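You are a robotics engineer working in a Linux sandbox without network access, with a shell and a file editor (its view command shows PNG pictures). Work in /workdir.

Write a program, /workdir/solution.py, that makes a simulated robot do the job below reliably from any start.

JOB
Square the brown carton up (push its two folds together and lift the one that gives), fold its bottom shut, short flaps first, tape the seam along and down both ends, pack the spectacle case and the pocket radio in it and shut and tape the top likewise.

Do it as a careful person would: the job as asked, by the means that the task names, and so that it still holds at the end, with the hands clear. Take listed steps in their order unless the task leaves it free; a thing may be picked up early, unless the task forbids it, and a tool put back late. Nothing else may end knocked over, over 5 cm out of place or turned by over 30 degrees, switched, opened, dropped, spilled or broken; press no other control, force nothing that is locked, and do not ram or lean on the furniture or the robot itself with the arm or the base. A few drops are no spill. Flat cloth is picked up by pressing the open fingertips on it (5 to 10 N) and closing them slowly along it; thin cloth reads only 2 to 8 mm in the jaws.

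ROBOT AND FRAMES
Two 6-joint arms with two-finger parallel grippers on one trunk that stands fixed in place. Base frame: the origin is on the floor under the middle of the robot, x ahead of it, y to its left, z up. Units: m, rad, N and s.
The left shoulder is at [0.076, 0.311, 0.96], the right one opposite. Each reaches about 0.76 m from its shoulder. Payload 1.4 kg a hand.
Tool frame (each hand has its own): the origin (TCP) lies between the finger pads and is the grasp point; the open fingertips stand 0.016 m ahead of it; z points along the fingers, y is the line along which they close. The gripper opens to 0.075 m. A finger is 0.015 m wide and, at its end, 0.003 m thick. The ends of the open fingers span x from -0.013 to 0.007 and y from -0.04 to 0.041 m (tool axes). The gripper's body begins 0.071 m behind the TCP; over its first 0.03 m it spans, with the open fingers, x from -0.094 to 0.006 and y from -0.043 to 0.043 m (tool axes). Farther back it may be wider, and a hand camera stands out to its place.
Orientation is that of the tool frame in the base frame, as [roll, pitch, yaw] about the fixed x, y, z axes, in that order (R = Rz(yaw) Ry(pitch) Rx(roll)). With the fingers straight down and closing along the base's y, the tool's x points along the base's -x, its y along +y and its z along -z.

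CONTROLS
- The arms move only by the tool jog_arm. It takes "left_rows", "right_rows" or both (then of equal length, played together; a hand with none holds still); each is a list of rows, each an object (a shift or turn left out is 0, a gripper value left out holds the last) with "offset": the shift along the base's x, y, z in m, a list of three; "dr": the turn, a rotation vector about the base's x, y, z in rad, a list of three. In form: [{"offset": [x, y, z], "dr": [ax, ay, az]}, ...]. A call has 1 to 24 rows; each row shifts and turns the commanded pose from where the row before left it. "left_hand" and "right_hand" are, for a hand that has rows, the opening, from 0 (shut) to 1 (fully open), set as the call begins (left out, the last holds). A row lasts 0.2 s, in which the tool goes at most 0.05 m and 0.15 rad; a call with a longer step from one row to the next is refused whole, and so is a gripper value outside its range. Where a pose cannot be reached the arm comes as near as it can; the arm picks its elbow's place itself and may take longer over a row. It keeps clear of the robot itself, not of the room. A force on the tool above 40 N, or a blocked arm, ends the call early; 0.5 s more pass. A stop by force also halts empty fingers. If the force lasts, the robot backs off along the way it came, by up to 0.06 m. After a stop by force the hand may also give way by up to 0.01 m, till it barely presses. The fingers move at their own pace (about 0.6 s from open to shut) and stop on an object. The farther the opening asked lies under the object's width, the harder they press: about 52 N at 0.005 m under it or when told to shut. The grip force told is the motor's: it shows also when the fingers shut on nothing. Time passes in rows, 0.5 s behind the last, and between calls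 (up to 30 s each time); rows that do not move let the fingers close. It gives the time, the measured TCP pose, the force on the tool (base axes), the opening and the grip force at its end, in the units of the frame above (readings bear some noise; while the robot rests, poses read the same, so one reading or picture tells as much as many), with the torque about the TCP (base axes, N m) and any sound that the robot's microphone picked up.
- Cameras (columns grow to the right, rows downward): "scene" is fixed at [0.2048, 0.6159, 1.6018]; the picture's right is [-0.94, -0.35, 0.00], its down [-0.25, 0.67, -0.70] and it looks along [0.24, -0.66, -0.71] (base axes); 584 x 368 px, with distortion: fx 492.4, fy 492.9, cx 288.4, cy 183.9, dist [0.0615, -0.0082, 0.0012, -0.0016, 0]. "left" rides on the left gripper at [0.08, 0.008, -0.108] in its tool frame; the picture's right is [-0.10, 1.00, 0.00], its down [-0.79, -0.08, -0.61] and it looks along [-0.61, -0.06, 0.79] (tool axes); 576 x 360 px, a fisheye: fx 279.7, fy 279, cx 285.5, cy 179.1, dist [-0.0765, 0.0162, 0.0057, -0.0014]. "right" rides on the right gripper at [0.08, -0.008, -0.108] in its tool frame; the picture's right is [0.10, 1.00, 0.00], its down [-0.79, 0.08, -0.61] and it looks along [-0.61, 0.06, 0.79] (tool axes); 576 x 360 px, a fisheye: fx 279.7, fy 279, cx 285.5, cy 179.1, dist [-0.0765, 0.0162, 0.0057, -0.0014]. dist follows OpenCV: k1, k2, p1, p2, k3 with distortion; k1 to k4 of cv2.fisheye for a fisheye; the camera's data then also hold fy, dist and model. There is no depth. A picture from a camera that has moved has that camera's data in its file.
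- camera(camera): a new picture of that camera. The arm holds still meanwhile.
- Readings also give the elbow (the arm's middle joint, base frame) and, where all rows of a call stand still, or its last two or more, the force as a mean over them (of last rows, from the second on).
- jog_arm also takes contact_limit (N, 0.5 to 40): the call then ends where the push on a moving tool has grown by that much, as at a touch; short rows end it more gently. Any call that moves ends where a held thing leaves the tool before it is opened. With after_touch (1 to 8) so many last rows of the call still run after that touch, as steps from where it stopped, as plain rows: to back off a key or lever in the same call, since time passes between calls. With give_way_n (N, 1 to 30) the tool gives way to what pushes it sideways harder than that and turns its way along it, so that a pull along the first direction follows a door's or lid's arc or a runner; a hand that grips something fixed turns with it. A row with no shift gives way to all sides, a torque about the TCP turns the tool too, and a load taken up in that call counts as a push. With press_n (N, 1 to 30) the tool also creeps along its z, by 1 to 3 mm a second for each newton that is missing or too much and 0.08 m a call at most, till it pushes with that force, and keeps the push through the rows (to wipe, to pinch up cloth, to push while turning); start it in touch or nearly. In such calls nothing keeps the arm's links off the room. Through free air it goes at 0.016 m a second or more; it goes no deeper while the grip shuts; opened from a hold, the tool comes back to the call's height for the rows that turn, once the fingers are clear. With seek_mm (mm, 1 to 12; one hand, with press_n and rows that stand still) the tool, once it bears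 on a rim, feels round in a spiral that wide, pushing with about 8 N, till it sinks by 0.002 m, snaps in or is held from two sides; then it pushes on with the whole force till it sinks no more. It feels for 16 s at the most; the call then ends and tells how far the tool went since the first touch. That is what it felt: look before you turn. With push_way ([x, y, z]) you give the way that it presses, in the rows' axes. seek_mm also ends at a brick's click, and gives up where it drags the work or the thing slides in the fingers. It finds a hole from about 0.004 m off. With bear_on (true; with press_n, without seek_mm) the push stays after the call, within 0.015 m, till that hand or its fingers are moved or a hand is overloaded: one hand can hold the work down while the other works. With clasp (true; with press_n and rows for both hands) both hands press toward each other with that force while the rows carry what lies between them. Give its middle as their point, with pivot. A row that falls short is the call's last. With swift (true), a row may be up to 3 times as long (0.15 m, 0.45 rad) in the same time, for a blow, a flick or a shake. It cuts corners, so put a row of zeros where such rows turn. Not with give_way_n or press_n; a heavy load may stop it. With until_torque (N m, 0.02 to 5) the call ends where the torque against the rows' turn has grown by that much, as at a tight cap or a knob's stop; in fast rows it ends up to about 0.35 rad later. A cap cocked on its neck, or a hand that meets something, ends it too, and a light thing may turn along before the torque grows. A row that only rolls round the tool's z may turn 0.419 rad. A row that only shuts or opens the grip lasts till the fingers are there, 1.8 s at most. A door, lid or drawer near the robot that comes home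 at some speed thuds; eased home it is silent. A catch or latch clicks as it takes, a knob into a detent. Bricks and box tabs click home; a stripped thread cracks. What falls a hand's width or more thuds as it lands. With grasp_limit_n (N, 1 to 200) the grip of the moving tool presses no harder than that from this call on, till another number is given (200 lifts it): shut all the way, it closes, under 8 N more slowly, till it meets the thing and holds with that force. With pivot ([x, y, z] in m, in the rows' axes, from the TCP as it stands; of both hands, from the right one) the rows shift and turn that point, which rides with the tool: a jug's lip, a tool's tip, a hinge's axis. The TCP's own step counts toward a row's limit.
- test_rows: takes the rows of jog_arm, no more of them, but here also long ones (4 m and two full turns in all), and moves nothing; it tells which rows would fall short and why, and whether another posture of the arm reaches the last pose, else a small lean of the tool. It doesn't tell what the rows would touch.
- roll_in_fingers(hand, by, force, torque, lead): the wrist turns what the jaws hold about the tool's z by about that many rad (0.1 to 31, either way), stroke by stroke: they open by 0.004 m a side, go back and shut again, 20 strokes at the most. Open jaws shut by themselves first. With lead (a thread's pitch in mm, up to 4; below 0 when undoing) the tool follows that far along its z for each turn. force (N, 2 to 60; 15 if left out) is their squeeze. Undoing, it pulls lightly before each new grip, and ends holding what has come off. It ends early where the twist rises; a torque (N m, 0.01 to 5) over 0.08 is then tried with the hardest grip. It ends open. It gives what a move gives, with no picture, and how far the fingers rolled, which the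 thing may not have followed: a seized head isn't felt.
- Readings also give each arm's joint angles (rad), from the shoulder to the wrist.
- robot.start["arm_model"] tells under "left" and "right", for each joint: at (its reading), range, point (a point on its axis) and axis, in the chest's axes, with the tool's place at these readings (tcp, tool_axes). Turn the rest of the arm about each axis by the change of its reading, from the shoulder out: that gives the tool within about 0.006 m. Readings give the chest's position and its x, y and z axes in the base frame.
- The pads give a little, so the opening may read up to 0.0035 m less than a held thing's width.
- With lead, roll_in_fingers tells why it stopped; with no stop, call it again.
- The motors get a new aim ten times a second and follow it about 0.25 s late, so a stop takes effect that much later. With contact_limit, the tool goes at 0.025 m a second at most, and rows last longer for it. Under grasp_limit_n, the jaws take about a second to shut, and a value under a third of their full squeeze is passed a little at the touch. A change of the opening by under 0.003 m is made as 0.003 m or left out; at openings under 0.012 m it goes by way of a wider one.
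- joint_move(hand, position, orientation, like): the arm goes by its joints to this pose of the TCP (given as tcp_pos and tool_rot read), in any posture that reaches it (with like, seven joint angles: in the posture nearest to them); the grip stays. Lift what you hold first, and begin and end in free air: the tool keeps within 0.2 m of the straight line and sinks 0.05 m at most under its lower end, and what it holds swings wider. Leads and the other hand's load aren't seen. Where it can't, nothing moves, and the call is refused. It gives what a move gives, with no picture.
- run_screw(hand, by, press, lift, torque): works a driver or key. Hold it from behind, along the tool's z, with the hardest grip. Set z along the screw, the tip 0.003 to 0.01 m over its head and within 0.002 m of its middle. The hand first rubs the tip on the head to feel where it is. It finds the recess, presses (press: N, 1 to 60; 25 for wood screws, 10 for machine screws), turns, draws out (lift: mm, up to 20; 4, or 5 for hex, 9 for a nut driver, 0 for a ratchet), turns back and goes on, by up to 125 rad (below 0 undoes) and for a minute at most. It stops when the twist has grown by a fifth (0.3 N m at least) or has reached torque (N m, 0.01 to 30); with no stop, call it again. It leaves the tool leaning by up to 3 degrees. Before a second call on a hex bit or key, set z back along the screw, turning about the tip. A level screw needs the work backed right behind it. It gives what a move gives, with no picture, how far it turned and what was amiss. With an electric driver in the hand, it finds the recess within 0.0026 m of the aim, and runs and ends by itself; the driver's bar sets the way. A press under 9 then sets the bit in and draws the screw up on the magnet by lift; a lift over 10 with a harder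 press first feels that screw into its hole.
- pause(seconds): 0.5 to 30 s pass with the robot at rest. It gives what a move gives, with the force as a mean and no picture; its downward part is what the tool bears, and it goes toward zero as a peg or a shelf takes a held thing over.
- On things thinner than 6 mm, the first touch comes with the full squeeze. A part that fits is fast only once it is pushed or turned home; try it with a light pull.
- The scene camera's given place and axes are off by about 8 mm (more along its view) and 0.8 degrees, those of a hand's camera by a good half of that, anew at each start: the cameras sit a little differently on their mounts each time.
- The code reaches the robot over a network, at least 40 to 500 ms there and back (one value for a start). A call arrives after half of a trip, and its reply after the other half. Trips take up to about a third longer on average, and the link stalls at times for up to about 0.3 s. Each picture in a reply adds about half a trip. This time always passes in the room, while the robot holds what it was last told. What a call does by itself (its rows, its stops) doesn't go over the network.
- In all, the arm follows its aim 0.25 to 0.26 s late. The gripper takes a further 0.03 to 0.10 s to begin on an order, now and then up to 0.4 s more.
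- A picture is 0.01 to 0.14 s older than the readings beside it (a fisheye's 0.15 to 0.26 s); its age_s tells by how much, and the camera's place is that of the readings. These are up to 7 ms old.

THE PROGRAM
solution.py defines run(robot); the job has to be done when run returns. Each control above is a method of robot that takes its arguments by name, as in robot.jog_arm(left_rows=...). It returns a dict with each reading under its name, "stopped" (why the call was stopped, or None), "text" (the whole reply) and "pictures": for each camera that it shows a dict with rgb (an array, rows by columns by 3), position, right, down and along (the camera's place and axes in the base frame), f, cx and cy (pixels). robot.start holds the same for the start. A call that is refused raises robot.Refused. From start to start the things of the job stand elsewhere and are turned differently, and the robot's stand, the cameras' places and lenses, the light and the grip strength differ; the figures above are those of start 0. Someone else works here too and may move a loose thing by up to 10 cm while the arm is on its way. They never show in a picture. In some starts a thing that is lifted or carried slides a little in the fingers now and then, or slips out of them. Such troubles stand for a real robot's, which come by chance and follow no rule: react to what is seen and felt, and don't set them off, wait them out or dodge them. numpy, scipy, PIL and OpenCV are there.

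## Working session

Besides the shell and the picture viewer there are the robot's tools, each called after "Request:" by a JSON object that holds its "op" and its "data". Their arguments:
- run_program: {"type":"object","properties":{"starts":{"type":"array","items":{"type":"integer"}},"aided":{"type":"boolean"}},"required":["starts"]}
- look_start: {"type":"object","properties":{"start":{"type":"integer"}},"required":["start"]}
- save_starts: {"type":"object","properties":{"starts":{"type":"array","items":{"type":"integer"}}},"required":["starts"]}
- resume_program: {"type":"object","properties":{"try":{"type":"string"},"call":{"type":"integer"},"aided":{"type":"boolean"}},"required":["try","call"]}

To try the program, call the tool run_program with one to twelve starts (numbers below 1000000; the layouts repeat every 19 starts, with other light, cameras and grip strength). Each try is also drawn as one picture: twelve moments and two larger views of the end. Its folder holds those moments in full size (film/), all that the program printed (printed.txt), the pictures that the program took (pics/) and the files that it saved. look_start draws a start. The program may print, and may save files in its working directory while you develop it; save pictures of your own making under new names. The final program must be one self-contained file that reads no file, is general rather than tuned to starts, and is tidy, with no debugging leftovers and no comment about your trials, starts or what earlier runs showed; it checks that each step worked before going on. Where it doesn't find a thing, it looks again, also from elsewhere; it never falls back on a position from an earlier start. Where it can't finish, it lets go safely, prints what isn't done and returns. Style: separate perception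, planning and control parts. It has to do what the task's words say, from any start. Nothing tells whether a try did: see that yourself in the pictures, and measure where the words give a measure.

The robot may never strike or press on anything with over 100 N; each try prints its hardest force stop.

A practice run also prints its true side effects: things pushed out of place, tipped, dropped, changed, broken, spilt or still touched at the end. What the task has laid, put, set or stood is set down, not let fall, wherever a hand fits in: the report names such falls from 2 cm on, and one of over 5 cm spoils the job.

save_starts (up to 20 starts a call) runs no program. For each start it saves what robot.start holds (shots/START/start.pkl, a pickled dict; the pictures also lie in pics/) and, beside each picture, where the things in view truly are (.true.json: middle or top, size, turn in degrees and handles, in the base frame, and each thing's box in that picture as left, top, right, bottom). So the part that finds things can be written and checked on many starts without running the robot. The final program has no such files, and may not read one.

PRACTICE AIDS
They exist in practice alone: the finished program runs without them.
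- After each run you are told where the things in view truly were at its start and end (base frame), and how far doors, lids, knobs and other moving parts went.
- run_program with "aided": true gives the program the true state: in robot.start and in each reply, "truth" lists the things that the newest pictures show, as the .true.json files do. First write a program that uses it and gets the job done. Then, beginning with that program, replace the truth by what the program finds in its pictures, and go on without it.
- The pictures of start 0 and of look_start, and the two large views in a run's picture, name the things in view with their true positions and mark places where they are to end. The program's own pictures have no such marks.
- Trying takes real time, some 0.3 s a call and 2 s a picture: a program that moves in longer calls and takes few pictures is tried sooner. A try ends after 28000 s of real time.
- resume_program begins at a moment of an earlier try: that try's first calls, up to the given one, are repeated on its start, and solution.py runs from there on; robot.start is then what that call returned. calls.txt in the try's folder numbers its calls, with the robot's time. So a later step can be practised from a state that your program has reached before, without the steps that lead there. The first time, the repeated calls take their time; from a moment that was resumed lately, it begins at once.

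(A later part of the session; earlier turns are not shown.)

View /tmp/ends.png

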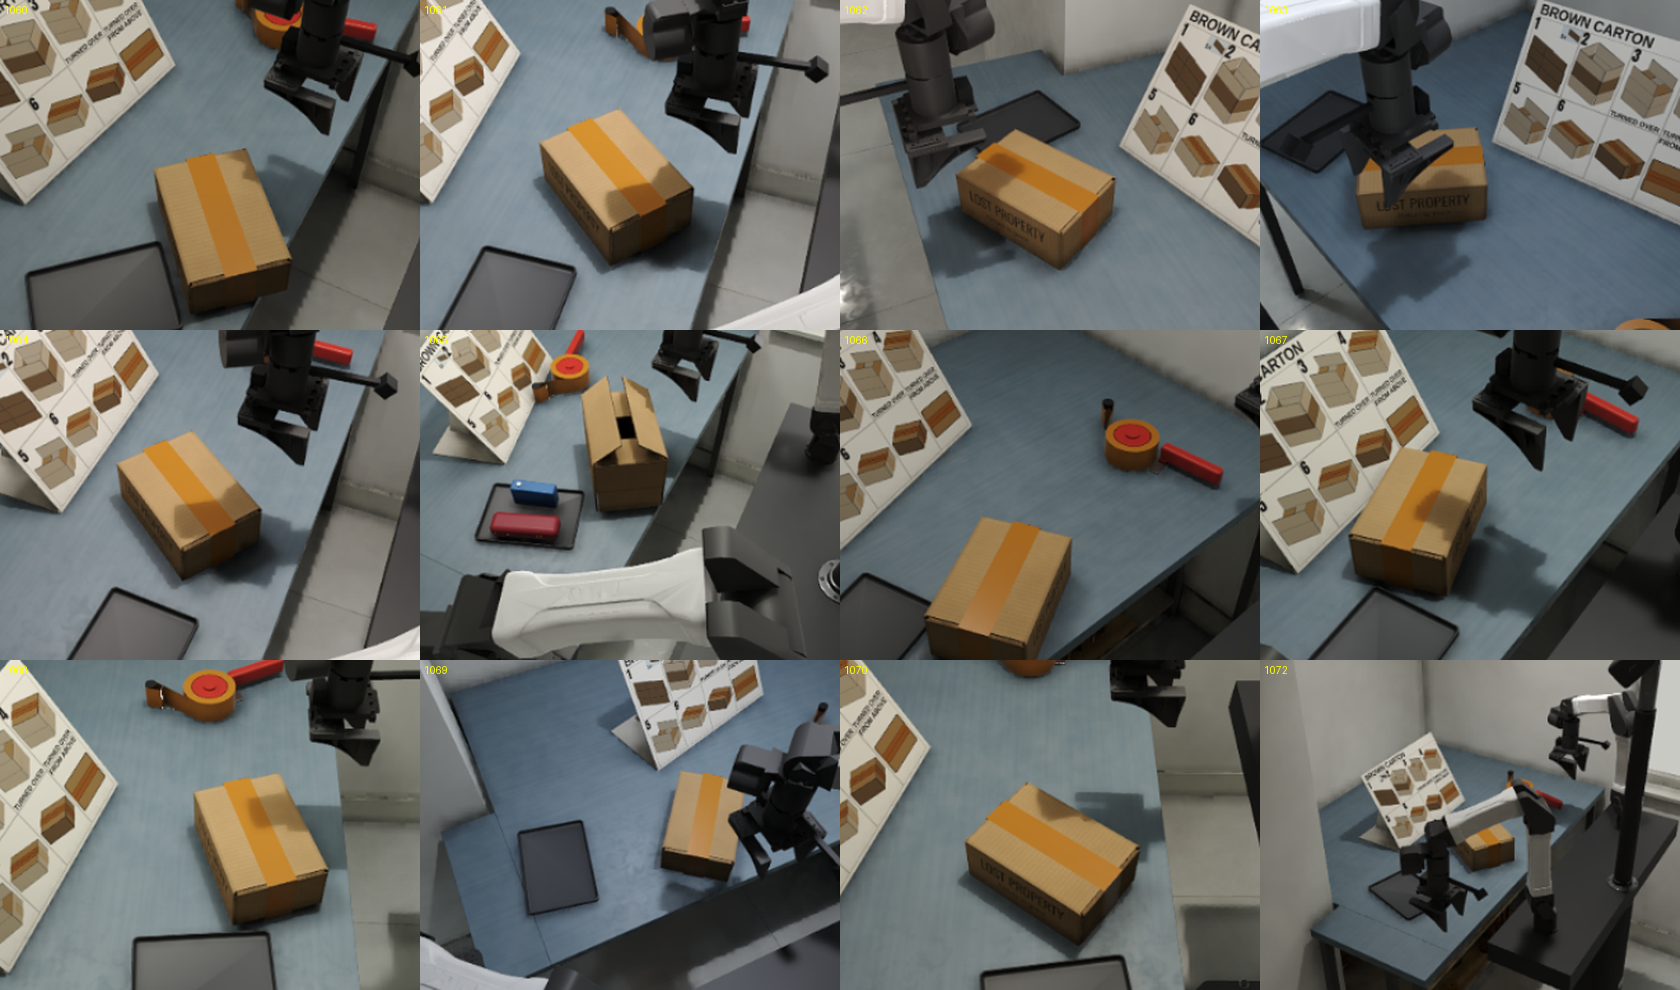

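```bash
cd /workdir; cat dev/src/8_job.py
```

```text
# ======================================================================================================================
# The job
# ======================================================================================================================
class Job(Worker):
    """The steps of the job, made of the skills. Each step goes on from the state that the things are found in."""
    TRIES = 6

    def __init__(self, robot):
        super().__init__(robot)
        self.gun_home, self.tray_home, self.prisings, self.tipped = None, None, 0, False

    def open_up(self):
        """Gets the flat carton's folds apart; each time with the fingertips held in another way."""
        for _ in range(3):
            target = squaring_place(self.world)
            if target.apart(self.world.carton) < 0.01:
                break
            self.drag(target)
            self.check(Carton.name)
        self.prisings += 1
        self.prise(min(19 + self.prisings, 23), Squaring.PRISING_ATTITUDES[(self.prisings - 1) % 3])

    def square_up(self):
        for _ in range(6):
            corner = self.world.carton.corner
            if corner > 86:
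                return
            if corner < 6.5:
                self.open_up()
            else:
                self.erect()
            self.check(Carton.name)
        raise Trouble('the carton does not stay square')

    def stand_up(self, place):
        if self.world.carton.lying:
            target = place(replace(self.world.carton, lying=False), self.world)
            self.move_carton(lambda carton, world: upending_place(carton, world, target))
            self.upend(target)
            if self.check(Carton.name).lying:
                raise Trouble('the carton does not stand')

    def move_carton(self, place, tolerance=0.02):
        """Slides the carton to the place that a plan gives for it, unless it is there."""
        target = place(self.world.carton, self.world)
        for within in (tolerance, 0.03, 0.03):
            if self.world.carton.apart(target) < within:
                return
            self.empty_hands()
            self.clasp(lambda carton: sliding_for(carton, target, self.world.surroundings()))
            self.check(Carton.name)

    def fold_long_flaps(self):
        """Creases each long flap by itself, then folds both right down together so that they stay half shut."""
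        for wall in (FAR, NEAR):
            if self.world.carton.flaps[wall] < 20:
                self.stand_by('right', self.world.carton)
                self.crease(wall)
        if min(self.check(Carton.name).flaps[NEAR:]) < 20:
            raise Trouble('a long flap springs back up')
        self.move_carton(taping_place)
        self.fold({'left': Stroke(FAR, -0.003, 90), 'right': Stroke(NEAR, 0.003, 90)})
        self.arms.wait(4)
        note('peek', 'held')
        self.let_go(*HANDS)
        self.world.put(self.world.carton.folded({NEAR: 50, FAR: 50}), self.world.carton.folded({NEAR: 30, FAR: 30}))
        if min(self.check(Carton.name).flaps[NEAR:]) < 42:
            raise Trouble('the long flaps do not stay folded')

    def fold_bottom(self):
        """Bends both short flaps in so far that they stay level, then folds the long ones over them."""
        if max(self.world.carton.flaps[NEAR:]) < 20:
            self.move_carton(folding_place)
            self.fold(*({'left': Stroke(LEFT, side, 154), 'right': Stroke(RIGHT, side, 154)} for side in (-0.04, 0)))
            self.arms.wait(8)
            note('peek', 'held')
            self.let_go(*HANDS)
            self.world.put(self.world.carton.folded({LEFT: 90, RIGHT: 90}))
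        self.fold_long_flaps()

    def fold_top(self):
        """As the bottom, but the right short flap meets the items: it is held down till a long flap lies over it."""
        if max(self.world.carton.flaps[NEAR:]) < 20:
            self.move_carton(folding_place)
            held_down = Stroke(RIGHT, -0.033, 106, hold=6)
            self.fold(*({'left': Stroke(LEFT, side, 157), 'right': held_down} for side in (-0.04, 0)))
            self.arms.wait(8)
            note('peek', 'held')
            self.let_go('left')
            self.world.put(self.world.carton.folded({LEFT: 92}))
            self.crease(FAR)
            self.let_go('right')
            self.world.put(self.world.carton.folded({RIGHT: 90}))
        self.fold_long_flaps()

    def park_gun(self):
        """Turns the tape gun on the table so that it can be taken for taping."""
        def plan(gun, carrying):
            if self.gun_home is None:
                self.gun_home, self.world.reserved = gun, gun.hull()
            return parking_place(gun, carrying, self.world.carton, self.world)

        self.move_gun(plan)

    def return_gun(self):
        if self.gun_home:
            self.move_gun(lambda gun, carrying: resting_place(self.gun_home, carrying, self.world), self.gun_home)

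    def seal(self):
        """Tapes the upper seam and looks that it holds."""
        if not self.tape_laid:
            self.move_carton(lambda carton, world: taping_place(carton, world, 0.3), 0.01)
            if not self.arms.load['right']:
                self.take('right', TAPING, 0.1)
            self.tape()
        self.empty_hands()
        taped, self.tape_laid = self.is_taped(), False
        if not taped:
            raise Trouble('the seam is not seen to be taped')

    def turn_over(self):
        """Tips the carton on its side and stands it on its bottom.

        It has the same outline either way up; so if it is found standing once it has been tipped, its tape must tell.
        """
        if self.tipped and not self.world.carton.lying:
            self.world.put(replace(self.world.carton, flaps=(90.0,) * 4, shut=False))
            if not self.is_taped():
                self.world.put(replace(self.world.carton, flaps=(0.0,) * 4, shut=True))
        if not self.world.carton.shut:
            self.move_carton(tipping_place)
            self.tipped = True
            self.clasp(Tipping)
            if not self.check(Carton.name).lying:
                raise Trouble('the carton does not lie on its side')
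        self.stand_up(packing_place)

    def move_tray(self, target):
        for within in (0.001, 0.025, 0.025):
            if self.world.things[Tray.name].apart(target) < within:
                return
            self.slide_tray(target)
            self.check(Tray.name)
        raise Trouble('the tray does not get to its place')

    def make_room(self):
        """Slides the tray aside if it is in the way of the work."""
        tray, target = self.world.things[Tray.name], tray_place(self.world)
        if target is not tray:
            self.tray_home = self.tray_home or tray
            self.move_tray(target)
            for item in self.world.items:
                self.check(item.name)

    def return_tray(self):
        if self.tray_home:
            self.world.reserved = self.tray_home.hull()
            self.move_carton(clear_place)
            self.stand_by('right', self.world.carton)
            self.move_tray(self.tray_home)

    def berth(self, name):
        """Sees to it that an item lies in the carton where it should. Gives it."""
        for drawings_left in (2, 1, 0):
            item = self.inspect(name)
            if not self.world.carton.holds(item):
                raise Trouble(f'the {name} is not in the carton')
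            if is_berthed(item, self.world.carton) or not drawings_left:
                return item
            self.draw_to_berth(item)

    def pack(self, name):
        """Stands an item in the carton, from wherever it is found."""
        if name in self.world.things and self.world.otherwise[name]:
            self.check(name)
        if name in self.world.things and not self.world.carton.holds(self.world.things[name]):
            self.move_carton(lambda carton, world: packing_place(carton, world, 0.4))
            self.stand_by('right', self.world.carton)
            self.packing = packing_for(self.world.things[name], self.world.carton, self.world.surroundings(name))
            self.take('left', self.packing.grasp, 0.08)
        if self.arms.load['left']:
            self.stand_in_carton()
        item = self.berth(name)
        if name in self.slipped:
            self.stand_anew(item)
            self.berth(name)
        del self.world.things[name]

    def empty_hands(self):
        for hand in HANDS:
            if self.arms.load[hand]:
                self.lay_back(hand)

    def clear_hands(self):
        """Takes the hands back to where they began."""
        self.go({hand: Aim(*read_pose(self.arms.robot.start, hand), at=ZERO) for hand in HANDS}, OPEN)

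    def steps(self):
        return [('finding the things', self.survey),
                ('making room', self.make_room),
                ('squaring the carton up', self.square_up),
                ('standing it bottom up', lambda: self.stand_up(folding_place)),
                ('folding the bottom shut', self.fold_bottom),
                ('laying the tape gun ready', self.park_gun),
                ('taping the bottom', self.seal),
                ('turning the carton over', self.turn_over),
                ('packing the spectacle case', lambda: self.pack(Case.name)),
                ('packing the pocket radio', lambda: self.pack(Radio.name)),
                ('folding the top shut', self.fold_top),
                ('taping the top', self.seal),
                ('putting the tape gun back', self.return_gun),
                ('putting the tray back', self.return_tray),
                ('taking the hands clear', self.clear_hands)]

    def persist(self, step):
        """Does a step; where it goes wrong, frees the hands, looks again and tries anew. Tells whether it got done."""
        for attempt in range(self.TRIES):
            try:
                if attempt:
                    self.recover()
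                    if Carton.name in self.world.things:
                        self.check(Carton.name)
                step()
                return True
            except Exception as trouble:
                note('TROUBLE', trouble)
                print(f'{type(trouble).__name__}: {trouble}.')
        return False

    def give_up(self):
        """Lets go safely and leaves the tape gun and the tray where they belong."""
        for step in (self.recover, self.empty_hands, self.return_gun, self.return_tray, self.clear_hands):
            self.persist(step)


def run(robot):
    job = Job(robot)
    steps = job.steps()
    for number, (name, step) in enumerate(steps):
        note('STEP', name)
        if not job.persist(step):
            job.give_up()
            print('Not done: ' + '; '.join(name for name, _ in steps[number:]) + '.')
            return
    print('The carton is packed and taped.')
```

```bash
cd /workdir; cat dev/src/7_skills.py
```

```text
# ======================================================================================================================
# Skills
# ======================================================================================================================
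class Worker:
    """What the robot can do at this table. Each skill looks before it touches and checks what came of it."""

    def __init__(self, robot):
        self.world, self.arms = World(), Arms(robot, Calibration())
        self.eyes = Eyes(self.arms, self.world)
        self.holding, self.taken, self.slipped, self.packing, self.tape_laid = {}, {}, set(), None, False

    # ---------------------------------------------------------------------------------------------- going and looking
    def go(self, aims, gap=None, boxes=None):
        """Takes the hands to their aims, first the one whose aim is freer of the other arm."""
        def freedom(hand):
            spheres = ARMS[hand].spheres(ARMS[hand].solve(*aims[hand].pose())[0], self.arms.shape(hand))
            return room(spheres, [], self.arms.spheres(OTHER[hand]))[spheres[:, 2] > TABLE + 0.06].min()

        for hand in sorted(aims, key=freedom, reverse=True):
            self.arms.travel(hand, aims[hand], boxes or self.world.obstacles(), gap)

    def survey(self):
        unseen = [span((0.2, -0.9, 0.7), (1.2, 0.6, 0.81)), span((0.57, -0.9, 0.7), (1.2, 0.6, 1.01))]
        views = []
        for eyes, targets in ((((0.27, 0.15, 1.15), (0.27, -0.42, 1.15)), (0.03, -0.4)),
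                              (((0.33, 0.0, 1.1), (0.35, -0.6, 1.1)), (0.12, -0.55)),
                              (((0.35, 0.33, 1.1), (0.3, -0.22, 1.12)), (0.22, -0.22))):
            for hand, eye, y in zip(HANDS, eyes, targets):
                aim = viewpoint(hand, np.array([0.5, y, TABLE]), np.array(eye), unseen, self.arms.spheres(OTHER[hand]))
                self.go({hand: aim}, OPEN, unseen)
            views += self.eyes.shoot() if views else self.eyes.first_views()
            if self.eyes.survey(views):
                return
        raise Trouble('not all things of the job were found')

    def lookout(self, hand, thing, offset, boxes=()):
        """An aim from which the hand's camera sees a thing; the offset is ahead, outward and up from it."""
        eye = thing.centre + np.multiply(offset, [1, -SIDES[hand], 1])
        return viewpoint(hand, thing.centre, eye, [*self.world.obstacles(), *thing.hull(), *boxes],
                         self.arms.spheres(OTHER[hand]))

    def stand_by(self, hand, carton):
        """Takes an idle hand to where it sees the carton and leaves room round it and above it."""
        kept_free = Box(carton.place + TABLE * UP, yawed(carton.yaw), np.array([0.2, 0.18, 0.42]))
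        self.go({hand: self.lookout(hand, carton, (-0.1, 0.4, 0.24), [kept_free])})

    def free_hands(self):
        return [hand for hand in HANDS if hand not in self.holding and not self.arms.load[hand]]

    def inspect(self, name):
        """Finds a thing anew, with the free hands' cameras taken to one good viewpoint after another.

        The carton is looked at from both sides, a smaller thing by the hand on its side, an item also in the carton.
        """
        thing, carton = self.world.things[name], self.world.carton
        nearer = 'left' if thing.y > -0.2 or carton.holds(thing) else 'right'
        hands = [hand for hand in self.free_hands() if name == Carton.name or hand == nearer]
        outlooks = [(thing, offset) for offset in ((-0.17, 0.2, 0.24), (-0.05, 0.24, 0.2), (-0.2, 0.13, 0.32))]
        if isinstance(thing, Item) and carton.shut:
            inward = [(carton, (-0.03, 0.03, 0.27)), (carton, (-0.01, 0.0, 0.32))]
            outlooks = inward + outlooks if carton.holds(thing) else outlooks + inward
        for target, offset in outlooks:
            for hand in hands:
                self.go({hand: self.lookout(hand, target, offset)})
            if self.eyes.locate(name, self.eyes.shoot()):
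                return self.world.things[name]
        raise Trouble(f'the {name} is not to be seen as it should be')

    def check(self, name):
        """Finds a thing anew, from where the cameras are if that will do. Gives it."""
        return self.world.things[name] if self.eyes.locate(name, self.eyes.shoot()) else self.inspect(name)

    def approach(self, name, plan, gap):
        """Takes the hands to the first aims of a plan for a thing, anew if the thing proves to be elsewhere.

        The plan gives those aims and the rest of itself; this gives that rest.
        """
        confirmed = None
        for _ in range(5):
            thing = self.world.things[name]
            aims, rest = plan(thing)
            self.go(aims, gap)
            if self.holding or self.eyes.locate(name, self.eyes.shoot(), wary=True) or thing is confirmed:
                if thing.apart(self.world.things[name]) < 0.02:
                    return rest
            else:
                confirmed = self.inspect(name)
                for hand in set(self.free_hands()) - set(aims):
                    self.stand_by(hand, self.world.carton)
        raise Trouble(f'the {name} does not stay where it is')

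    def recover(self):
        """Frees the hands after something has gone wrong. A thing that is still in the fingers stays there."""
        arms, world = self.arms, self.world
        self.holding.clear()
        arms.wait(1)
        for hand in HANDS:
            grasp = arms.load[hand]
            if grasp and not arms.grips(hand, grasp.kind):
                held, arms.load[hand] = arms.held(hand), None
                thing = grasp.kind(*held.centre[:2], bearing(held.axes[:, 0]))
                world.put(thing, *thing.fallen())
                self.slipped.add(thing.name)
            arms.aim[hand], arms.bias[hand] = Aim(*arms.pose(hand), at=ZERO), np.zeros(6)
            arms.anchor(hand)
        arms.send({hand: [arms.aim[hand]] for hand in HANDS}, 0.01)
        boxes = [box for thing in world.things.values() for box in thing.parts()]
        for hand in HANDS:
            if not arms.load[hand] and arms.gap(hand) > 0.001:
                arms.grip(hand, min(arms.gap(hand) + 0.015, OPEN), grasp_limit_n=200)
            if room(arms.spheres(hand), world.obstacles()).min() < 0.025:
                shift = way_out(hand, *arms.pose(hand), arms.shape(hand), boxes, arms.spheres(OTHER[hand]))
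                arms.send({hand: [arms.aim[hand].moved(shift)]}, 0.012)

    # ---------------------------------------------------------------------------------------------------- squaring up
    def drag(self, target):
        """Slides the flat carton to a place under two fingertips. Pressing arms flex, so they aim a little short."""
        def spot(hand, carton):
            return carton.place + {'left': -0.145, 'right': 0.12}[hand] * carton.along + (TABLE + 3 * CARD) * UP

        def plan(carton):
            boxes = self.world.surroundings()
            axes = {hand: attitude(hand, [spot(hand, carton) + 0.05 * UP, spot(hand, carton), spot(hand, target)],
                                   [0, 0, 1], [boxes] * 3, tilt=30)[0] for hand in HANDS}
            return {hand: Aim(spot(hand, carton) + 0.05 * UP, axes[hand](0)) for hand in HANDS}, axes

        def aims_at(share, up=0.0, force=6.0):
            there = carton.toward(target.at(target.place - 0.007 * heading(-15), target.yaw + 2), share)
            points = {hand: spot(hand, there) + landed[hand] + up * UP for hand in HANDS}
            return {hand: Aim(points[hand], axes[hand](share), -force * UP).bearable(hand, 0.055) for hand in HANDS}

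        axes = self.approach(Carton.name, plan, 0.0)
        carton, landed = self.world.carton, dict.fromkeys(HANDS, ZERO)
        self.arms.reach(aims_at(0, 0.015, 0), within=0.005)
        landed = {hand: error * [1, 1, 0] for hand, error in self.arms.track(aims_at, [0, 0], 0.012, UP).items()}
        note('drag', 0, *landed.values())
        shares = [*np.linspace(0, 1, 2 + int(carton.apart(target) / 0.02)), 1]
        for first, last in pairwise(shares):
            self.arms.track(aims_at, thirds(first, last), feel=UP)
            note('drag', last, *map(self.arms.point, HANDS))
        self.arms.sweep(lambda up: aims_at(1, up, 0), [0, 0.05])
        self.world.put(carton.toward(target, 1))

    def prise(self, push, attitude):
        """Pushes the flat carton's folds together till the right one lifts, and lets it sink back as far as it will."""
        def plan(carton):
            squaring = Squaring(carton, attitude)
            return {'left': squaring.backing(0, 0, 0.04), 'right': squaring.prising(0, 0.032, 0.04)}, None

        def beside(off, force=0.0):
            return {'left': squaring.backing(0, force=0.5 * force * along - 6 * UP),
                    'right': squaring.prising(0, off, 0, -force * along - 3 * UP)}

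        def pushing(corner):
            force = np.interp(corner, [12, 25, 45], [push, 11, 6])
            way = unit(squaring.left_fold + 0.08 * along - squaring.right_fold(corner))
            return {'left': squaring.backing(corner, force=0.9 * force * along - 6 * UP),
                    'right': squaring.prising(corner, force=force * way)}

        def easing(corner):
            return {'left': squaring.backing(30, force=2 * along - 3 * UP),
                    'right': squaring.prising(corner, 0.004 + 0.02 * (45 - corner) / 30)}

        self.approach(Carton.name, plan, 0.0)
        squaring, along = Squaring(self.world.carton, attitude), self.world.carton.along
        self.world.put(squaring.raised(11), squaring.raised(2), squaring.raised(30))
        self.arms.reach({hand: aim.moved(0.012 * UP) for hand, aim in beside(0.032).items()})
        self.arms.sweep(beside, [0.032], 0.006)
        self.arms.sweep(lambda force: beside(0, force), [6], 0.0045)
        self.arms.sweep(pushing, [2], 0.01)
        self.arms.sweep(pushing, np.linspace(2, 14, 8))
        self.arms.sweep(pushing, np.linspace(16, 45, 14))
        self.arms.sweep(easing, np.linspace(42, 14, 8))
        self.arms.send({'left': [squaring.backing(20, 0.004, 0.006), squaring.backing(20, 0.015, 0.04)],
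                        'right': [squaring.prising(14, 0.035), squaring.prising(14, 0.035, 0.04)]})

    def erect(self):
        """Raises the walls past square and holds them there, so that they spring back to square."""
        def plan(carton):
            squaring = Squaring(carton)
            return {'left': squaring.backing(carton.corner, 0, 0.04),
                    'right': squaring.ramping(carton.corner, 0.042, 0.01)}, None

        def raising(corner):
            push = np.interp(corner, [12, 45, 90, 110, 125], [8, 4, 3, 1, 0])
            down = np.interp(corner, [12, 30, 70, 90, 125], [0, 1, 3, 4, 5])
            stand = np.interp(corner, [45, 90], [6, 3])
            return {'left': squaring.backing(corner, force=0.8 * push * along - stand * UP),
                    'right': squaring.ramping(corner, force=-push * along - down * UP)}

        self.approach(Carton.name, plan, 0.0)
        corner, along, squaring = self.world.carton.corner, self.world.carton.along, Squaring(self.world.carton)
        self.world.put(*map(squaring.raised, (106, 80, 55, 30, 11)))
        self.arms.reach({'left': squaring.backing(corner, 0, 0.012), 'right': squaring.ramping(corner, 0.032)})
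        self.arms.send({'left': [squaring.backing(corner, force=-6 * UP)], 'right': [squaring.ramping(corner, 0.005)]},
                       step=0.006)
        self.arms.sweep(raising, [corner], 0.0045)
        self.arms.sweep(raising, np.linspace(corner, 106, 2 + int((106 - corner) / 4)))
        self.arms.send({'left': [squaring.backing(90, 0.008, 0.005), squaring.backing(90, 0.025, 0.035)]})
        self.go({'left': self.lookout('left', squaring.raised(135), (-0.15, 0.26, 0.24))},
                boxes=self.world.surroundings() + self.world.carton.parts())
        self.arms.send({'right': [raising(corner)['right'] for corner in np.linspace(108, 140, 11)]})
        self.arms.wait(4)
        self.arms.send({'right': [squaring.ramping(corner, force=-UP) for corner in np.linspace(135, 110, 6)]
                        + [squaring.ramping(110 - back, 0.0007 * back, 0.0007 * back) for back in range(4, 41, 5)]})
        self.world.put(*map(squaring.raised, (88, 60, 30, 11)))

    def feel_pinch(self, what):
        if not 0.001 < self.arms.gap('left') < 2 * CARD:
            raise Trouble(f'the {what} is not between the fingers')

    def upend(self, target):
        """Stands the lying carton up at a place, with its near mouth on top. Where no flap is felt, it may stand."""
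        def plan(carton):
            upending = Upending(carton, target).choose_pinch(self.world.surroundings())
            return {'left': upending.astride(Upending.BACK)}, upending.pinch

        self.stand_by('right', min(self.world.carton, target, key=lambda carton: carton.y))
        arms, pinch = self.arms, self.approach(Carton.name, plan, Upending.GAP)
        upending = Upending(self.world.carton, target, pinch)
        arms.reach({'left': upending.astride(0.048)}, within=0.004)
        arms.send({'left': [upending.astride(0), upending.aim(0).moved(0.008 * UP, 0.4 * UP)]}, 0.012)
        arms.grip('left', 0.0, 7, grasp_limit_n=30)
        note('upend', 0, arms.gap('left'))
        self.world.put(replace(upending.carton, lying=False), upending.carton)
        self.feel_pinch('flap')
        self.world.put(target, upending.carton, replace(target, lying=True))
        for first in np.arange(0.04, 1, 0.12):
            errors = arms.track(lambda share: {'left': upending.aim(share, force=0.7 * (share < 0.95) * UP)},
                                np.linspace(first, first + 0.12, 5)[1:])
            note('upend', first + 0.12, arms.gap('left'), errors)
        self.feel_pinch('flap')
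        if norm(errors['left']) < 0.012:
            self.world.put(target)
        arms.grip('left', 0.03, grasp_limit_n=200)
        arms.send({'left': [upending.aim(1, back) for back in (0.01, 0.06)]})

    # ------------------------------------------------------------------------------ moving the carton between two tips
    def clasp(self, clasping_for):
        """Takes the carton between two fingertips and makes the move that a function gives for it."""
        def plan(carton):
            clasping = clasping_for(carton)
            axes = clasping.attitudes(self.world.surroundings())[0]
            aims = {hand: Aim(clasping.spot(hand, 0, clasping.apart + 0.035), axes[hand](0)) for hand in HANDS}
            return aims, (clasping, axes)

        def aims_at(share, off=0.0):
            along, push = clasping.along(share), 0.0 if off else clasping.force
            return {hand: Aim(clasping.spot(hand, share, half + off), axes[hand](share), -side * push * along,
                              tip_toward(axes[hand](share), -side * along)).bearable(hand, 0.088)
                    for hand, side in SIDES.items()}
< truncated lines 252-332 >
...---------- taking and laying down
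    def pick_up(self, hand, grasp, thing, skewed):
        """Grips a thing from close before it, in a grasp or a skewed form of it, and lifts it a little.

        If the fingers prove to have caught the tray's rim as well, they grip higher.
        """
        for higher in (0.0, 0.006, 0.011):
            if higher:
                self.arms.grip(hand, grasp.opening)
            self.arms.reach({hand: skewed.on(thing, higher)}, 0.012, 0.004)
            self.arms.grip(hand, 0.0, 8, grasp_limit_n=thing.SQUEEZE)
            note('gap', self.arms.gap(hand))
            if not (isinstance(thing, Item) and 0.002 < self.arms.gap(hand) - thing.width < 2 * Tray.width):
                break
        if not self.arms.grips(hand, thing):
            raise Trouble(f'the {thing.name} is not in the fingers as it should be')
        self.arms.load[hand], self.taken[hand] = replace(grasp, point=grasp.point + higher * UP), thing
        self.slipped.discard(thing.name)
        del self.world.things[thing.name]
        self.arms.track(lambda up: {hand: skewed.on(thing, higher + up)}, [0, 0.015, 0.03], 0.01)

    def take(self, hand, grasp, rise):
        """Goes to a thing, grips it and lifts it. Gives the thing as it lay."""
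        def plan(thing):
            skewed = grasp.skewed(hand, thing, self.world.obstacles(thing.name))[0]
            return {hand: skewed.before(thing)}, skewed

        skewed, thing = self.approach(grasp.kind.name, plan, grasp.opening), self.world.things[grasp.kind.name]
        self.arms.reach({hand: skewed.before(thing, 0.05)})
        self.pick_up(hand, grasp, thing, skewed)
        self.arms.send({hand: [skewed.on(thing, rise)]})
        return thing

    def lay(self, hand, thing, grasp):
        """Lowers the thing in the hand on to its place from a little above that, and opens the fingers."""
        self.arms.reach({hand: grasp.on(thing, 0.015)}, 0.012, 0.004)
        self.arms.send({hand: [grasp.on(thing), grasp.on(thing, 0, -thing.WEIGHT * UP)]}, 0.005)
        self.arms.load[hand] = None
        self.world.put(thing)
        self.arms.send({hand: [grasp.on(thing, -0.002)]}, 0.005)
        self.arms.grip(hand, thing.width + (0.03 if isinstance(thing, Gun) else 0.01))
        self.arms.send({hand: [grasp.on(thing, 0.01), grasp.on(thing, 0.08)]}, 0.015)

    def lay_back(self, hand):
        """Lays the thing in the hand down where it was taken."""
        thing = self.taken[hand]
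        grasp = self.arms.load[hand].skewed(hand, thing, self.world.obstacles())[0]
        self.go({hand: grasp.on(thing, 0.08)})
        self.lay(hand, thing, grasp)

    def move_gun(self, plan, *places):
        """Carries the tape gun low over the table, in a grasp that also suits these places, to where a plan has it."""
        if self.arms.load['right']:
            self.lay_back('right')
        carrying = carrying_for([self.check(Gun.name), *places], self.world)
        gun = self.take('right', carrying, 0.03)
        target, start = plan(gun, carrying), self.arms.aim['right']
        skew = turn_between(carrying.on(gun).axes, start.axes)

        def aims_at(share):
            tcp, axes = carrying.on(gun.toward(target, share), 0.03).pose()
            return {'right': Aim(tcp, turned(skew * (1 - share)) @ axes, at=ZERO)}

        self.arms.track(aims_at, np.linspace(0, 1, 9))
        self.lay('right', target, carrying)
        if self.check(Gun.name).apart(target) > 0.03:
            raise Trouble('the tape gun does not lie where it should')

    def slide_tray(self, target):
        """Pinches the tray's rim and slides the tray to a place, with what is in it."""
        def plan(tray):
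            pinch = pinch_for([tray, target], self.world)[0]
            return {'left': pinch.on(tray, 0.09)}, pinch

        arms, pinch = self.arms, self.approach(Tray.name, plan, RIM_PINCHES[0].opening)
        tray = self.world.things[Tray.name]
        arms.reach({'left': pinch.on(tray, 0.025)})
        arms.send({'left': [pinch.on(tray, 0.004), pinch.on(tray, 0, -3 * UP)]}, 0.006)
        arms.grip('left', 0.0, 7, grasp_limit_n=200)
        note('rim', arms.gap('left'), arms.point('left', pinch.on(tray).at) - tray.centre)
        self.feel_pinch('rim')
        for item in self.world.items:
            self.world.put(tray.carries(item, target), item)
        self.world.put(target, tray)
        for first, last in pairwise([*np.linspace(0, 1, 2 + int(tray.apart(target) / 0.025)), 1]):
            arms.track(lambda share: {'left': pinch.on(tray.toward(target, share))}, thirds(first, last), feel=UP)
            note('slide', last, arms.point('left', arms.aim['left'].at) - arms.aim['left'].point, arms.gap('left'), arms.reading['left_force'])
        arms.grip('left', 0.02)
        arms.send({'left': [pinch.on(target, 0.01), pinch.on(target, 0.09)]}, 0.015)

    def stand_in_carton(self):
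        """Stands the item in the left hand in its place in the carton."""
        packing, grasp = self.packing, self.arms.load['left']
        self.approach(Carton.name, lambda carton: ({'left': grasp.on(packing.way(carton)[0], 0.05)}, None), None)
        over, within, there = packing.way(self.world.carton)
        for aim in (grasp.on(over), grasp.on(within), grasp.on(there, 0.055)):
            self.arms.reach({'left': aim}, within=0.004)
        self.set_down(over, within, there)

    def set_down(self, over, within, there):
        """Lays the item in the left hand down in the carton, and takes the hand out along a packing's way."""
        grasp = self.arms.load['left']
        self.lay('left', there, grasp)
        self.world.put(replace(there, lean=0.0), *there.fallen())
        self.arms.send({'left': [grasp.on(within), grasp.on(over)]})

    def stand_anew(self, item):
        """Takes an item that has fallen into the carton up again, and stands it there."""
        carton, boxes = self.world.carton, self.world.surroundings(item.name)
        self.slipped.discard(item.name)
        self.packing = packing = max(PACKINGS[type(item)], key=lambda packing: packing.ease(packing.way(carton), boxes))
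        grasp, (over, within, there) = packing.grasp, packing.way(carton)
        lying = packing.retaking(item, carton)
        self.stand_by('right', carton)
        self.go({'left': grasp.on(over)}, item.width + 0.016)
        for aim in (grasp.on(over), grasp.on(within), grasp.on(lying, 0.055)):
            self.arms.reach({'left': aim}, within=0.004)
        self.pick_up('left', grasp, lying, grasp)
        self.set_down(over, within, there)

    def draw_to_berth(self, item):
        """Draws an item that lies in the carton to its berth under a fingertip."""
        hand, aim = drawing_for(item, self.world.carton, self.world.surroundings(item.name))
        self.stand_by(OTHER[hand], self.world.carton)
        self.go({hand: aim(0).moved(0.14 * UP)}, 0.0)
        for up in (0.14, 0.07, 0.012):
            self.arms.reach({hand: aim(0).moved(up * UP)}, within=0.005)
        for share in (0, 0.25, 0.5, 0.75, 1, 1):
            self.arms.track(lambda _: {hand: aim(share).moved(ZERO, -4 * UP)}, range(2), 0.008, UP)
        self.arms.send({hand: [aim(1).moved(up * UP) for up in (0, 0.02, 0.14)]})
        self.world.put(item, *item.fallen())

    # --------------------------------------------------------------------------------------------------------- taping
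    def sight_gun(self):
        """Holds the tape gun beyond the carton's right end and looks how it sits in the fingers."""
        carton = self.world.carton
        self.go({'right': Seam(carton, self.arms.load['right']).rolling(0.19, 0.05, 80)})
        for back, aside, up in ((0.08, 0.0, 0.2), (0.05, -0.08, 0.16), (0.12, 0.05, 0.25)):
            eye = carton.top - back * carton.along + aside * carton.across + up * UP
            target = carton.top + 0.17 * carton.along + 0.1 * UP
            self.go({'left': viewpoint('left', target, eye, self.world.obstacles(), self.arms.spheres('right'))}, OPEN)
            if self.eyes.locate_load('right', self.eyes.shoot(('left', 'scene'))):
                return
        raise Trouble('the tape gun is not to be seen in the fingers')

    def press_shut(self):
        """Presses both long flaps down with the left hand's open fingers, and keeps them there."""
        self.approach(Carton.name, lambda carton: ({'left': Seam(carton).pressing(0.075)}, None), 0.05)
        arms, carton, seam = self.arms, self.world.carton, Seam(self.world.carton)
        arms.reach({'left': seam.pressing(0.055)})
        for up, force in ((0.04, 1), (0.025, 5), (0.007, 8)):
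            arms.send({'left': [seam.pressing(up, -force * UP)] * 2}, 0.01)
        error = arms.send({'left': [seam.pressing(0.003, 1.5 * seam.along - 11 * UP).bearable('left', 0.095)]})['left']
        note('pressing', error @ seam.carton.axes)
        away = seam.pressing(0.03).moved(-0.04 * seam.along)
        self.holding['left'] = [seam.pressing(0, -4 * UP), seam.pressing(0.02), away]
        self.world.put(carton.folded(dict.fromkeys(range(4), 90)), carton)
        if abs(error[2]) > 0.012:
            raise Trouble('the long flaps do not shut')

    def stick_tape(self, roller):
        """Sticks the tape low on the right end wall and draws it up, so that it is heard to come off the roll."""
        along, wall, low = roller.seam.along, Seam.WALL, Seam.LOW
        roller.roll((0.18, 0.03, 80), (0.17, -0.02, 80), step=0.02)
        for push in (4.5, 5.5, 6.5):
            roller.roll_each([(place, low, 80) for place in (0.155, 0.145, 0.135)], step=0.02)
            sounds = roller.roll_each([(wall, low, 80, -force) for force in (2, 3.5, push)], feel=along, step=0.007)
            sounds += roller.roll_each([(wall, up, 80, -push, 1) for up in (-0.035, -0.022)], feel=along)
            if 'rip' in sounds.rpartition('snap')[2]:
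                return
            roller.roll((wall, -0.022, 80), (0.155, -0.022, 80))
        raise Trouble('the tape does not stick')

    def start_tape(self, roller):
        """Takes the roller over the carton's right edge, higher if it hangs on that."""
        wall, over, felt, bias, sounds = Seam.WALL, Seam.OVER, roller.felt, self.arms.bias['right'], ''
        stations = [(wall, -0.015, 80, -4.5, 1), (wall, -0.006, 80, -2, 1), (wall, 0.005, 80, -1, 1),
                    (0.119, over + 0.001, 80, -1, 1), (0.11, over, 80, -1, 0), (0.104, over, 80, -1, -2),
                    (0.1, over, 80, -1, -4)]
        for attempt in range(3):
            roller.felt, self.arms.bias['right'] = felt + 0.008 * attempt * UP, bias
            sounds += roller.roll(*stations[2 * bool(attempt):], feel=UP)
            if roller.error @ roller.seam.along < 0.008:
                return sounds + roller.roll_each([(place, over, 79, -1, -6) for place in (0.085, 0.07)], feel=UP)
        raise Trouble('the roller does not get over the first edge')

    def run_tape(self, roller):
        """Draws the tape along the seam; the left hand makes way and holds the carton down from the side."""
        seam, over = roller.seam, Seam.OVER
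        steadying = Seam(self.world.carton, seam.grasp).steadying(self.world.surroundings())
        self.let_go('left')
        self.go({'left': steadying.moved(seam.aside)}, 0.0)
        dips = ((0.06, 70), (0.045, 61), (0.03, 52), (0.005, 45), (-0.02, 40), (-0.045, 37), (-0.07, 35))
        sounds = roller.roll_each([(place, over, dip, -1, -7) for place, dip in dips], feel=UP)
        self.arms.reach({'left': steadying.moved(0.02 * UP)}, within=0.01)
        self.arms.sweep(lambda force: {'left': steadying.moved(ZERO, -force * UP).bearable('left', 0.095)}, (2, 10),
                        step=0.01)
        self.holding['left'] = [steadying, steadying.moved(0.02 * UP), steadying.moved(seam.aside + 0.02 * UP)]
        sounds += roller.roll((-0.088, over, 33, -1, -5), feel=UP)
        return sounds + roller.roll((-0.105, over, 31, -1, -5), (-0.11, over, 30, -1, -2), feel=UP, heed=0)

    def end_tape(self, roller):
        """Takes the roller over the carton's left edge, further if it hangs on that, and down the end wall."""
        along, sounds = roller.seam.along, ''
        for _ in range(3):
            sounds += roller.roll((-0.122, 0.011, 30, -1, -1), (-0.132, 0.003, 29, -1, -1), (-0.131, -0.014, 28, 0, -1),
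                                  feel=UP, heed=0)
            if roller.error[2] < 0.012:
                pushes = ((-0.016, 3), (-0.018, 4.5), (-0.025, 4.5), (-0.035, 4.5))
                return sounds + roller.roll_each([(-Seam.WALL, up, 28, push, -1) for up, push in pushes], feel=along)
            roller.felt = roller.felt - 0.008 * along
        raise Trouble('the roller does not get over the second edge')

    def cut_tape(self, roller):
        """Tilts the tape gun on the left end wall till its blade cuts the tape. Gives the stations off that wall."""
        wall, low = Seam.WALL, Seam.LOW
        tilting = [(low, 28, 4.5)] + [(low, dip, 3.5) for dip in (36, 44, 52, 58)]
        for up, dip, push in [*tilting, (low + 0.012, 60, 2), (-0.02, 62, 1)]:
            if 'snap' in roller.roll((-wall, up, dip, push, -1), feel=roller.seam.along):
                return [(-wall, up, dip), (-wall - 0.012, up, dip)]
        if 'snap' in roller.roll((-wall, up, dip), (-0.15, -0.04, 60), (-0.16, 0.02, 60)):
            return [(-0.16, 0.02, 60)]
        raise Trouble('the tape is not cut')

    def tape(self):
        """Draws tape from the gun in the right hand up the carton's right end, along its seam and down its left end."""
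        self.sight_gun()
        self.press_shut()
        roller = Roller(self.arms, Seam(self.world.carton, self.arms.load['right']))
        self.stick_tape(roller)
        sounds = self.start_tape(roller) + self.run_tape(roller) + self.end_tape(roller)
        off_the_wall = self.cut_tape(roller)
        self.tape_laid = 'snap' not in sounds
        roller.roll(*off_the_wall)
        self.let_go('left')
        roller.roll((-0.15, -0.02, 50), (-0.15, 0.05, 50))
        if not self.tape_laid:
            raise Trouble('the tape has parted on the way')

    def is_taped(self):
        """Looks whether the flaps stay shut and tape covers the whole seam."""
        for offset in ((-0.17, 0.2, 0.24), (-0.08, 0.14, 0.3)):
            for hand in HANDS:
                self.go({hand: self.lookout(hand, self.world.carton, offset)})
            self.world.put(self.world.carton.folded({NEAR: 90, FAR: 90}))
            views = self.eyes.shoot()
            if self.eyes.locate(Carton.name, views):
                seen, taped = taped_spots([self.eyes.calibration.correct(view) for view in views], self.world.carton)
                note('taped', ''.join('T' if t else 'x' if s else '.' for s, t in zip(seen, taped)))
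                if min(self.world.carton.flaps[NEAR:]) > 66 and taped.sum() >= max(seen.sum() - 1, 8):
                    return True
        return False
```

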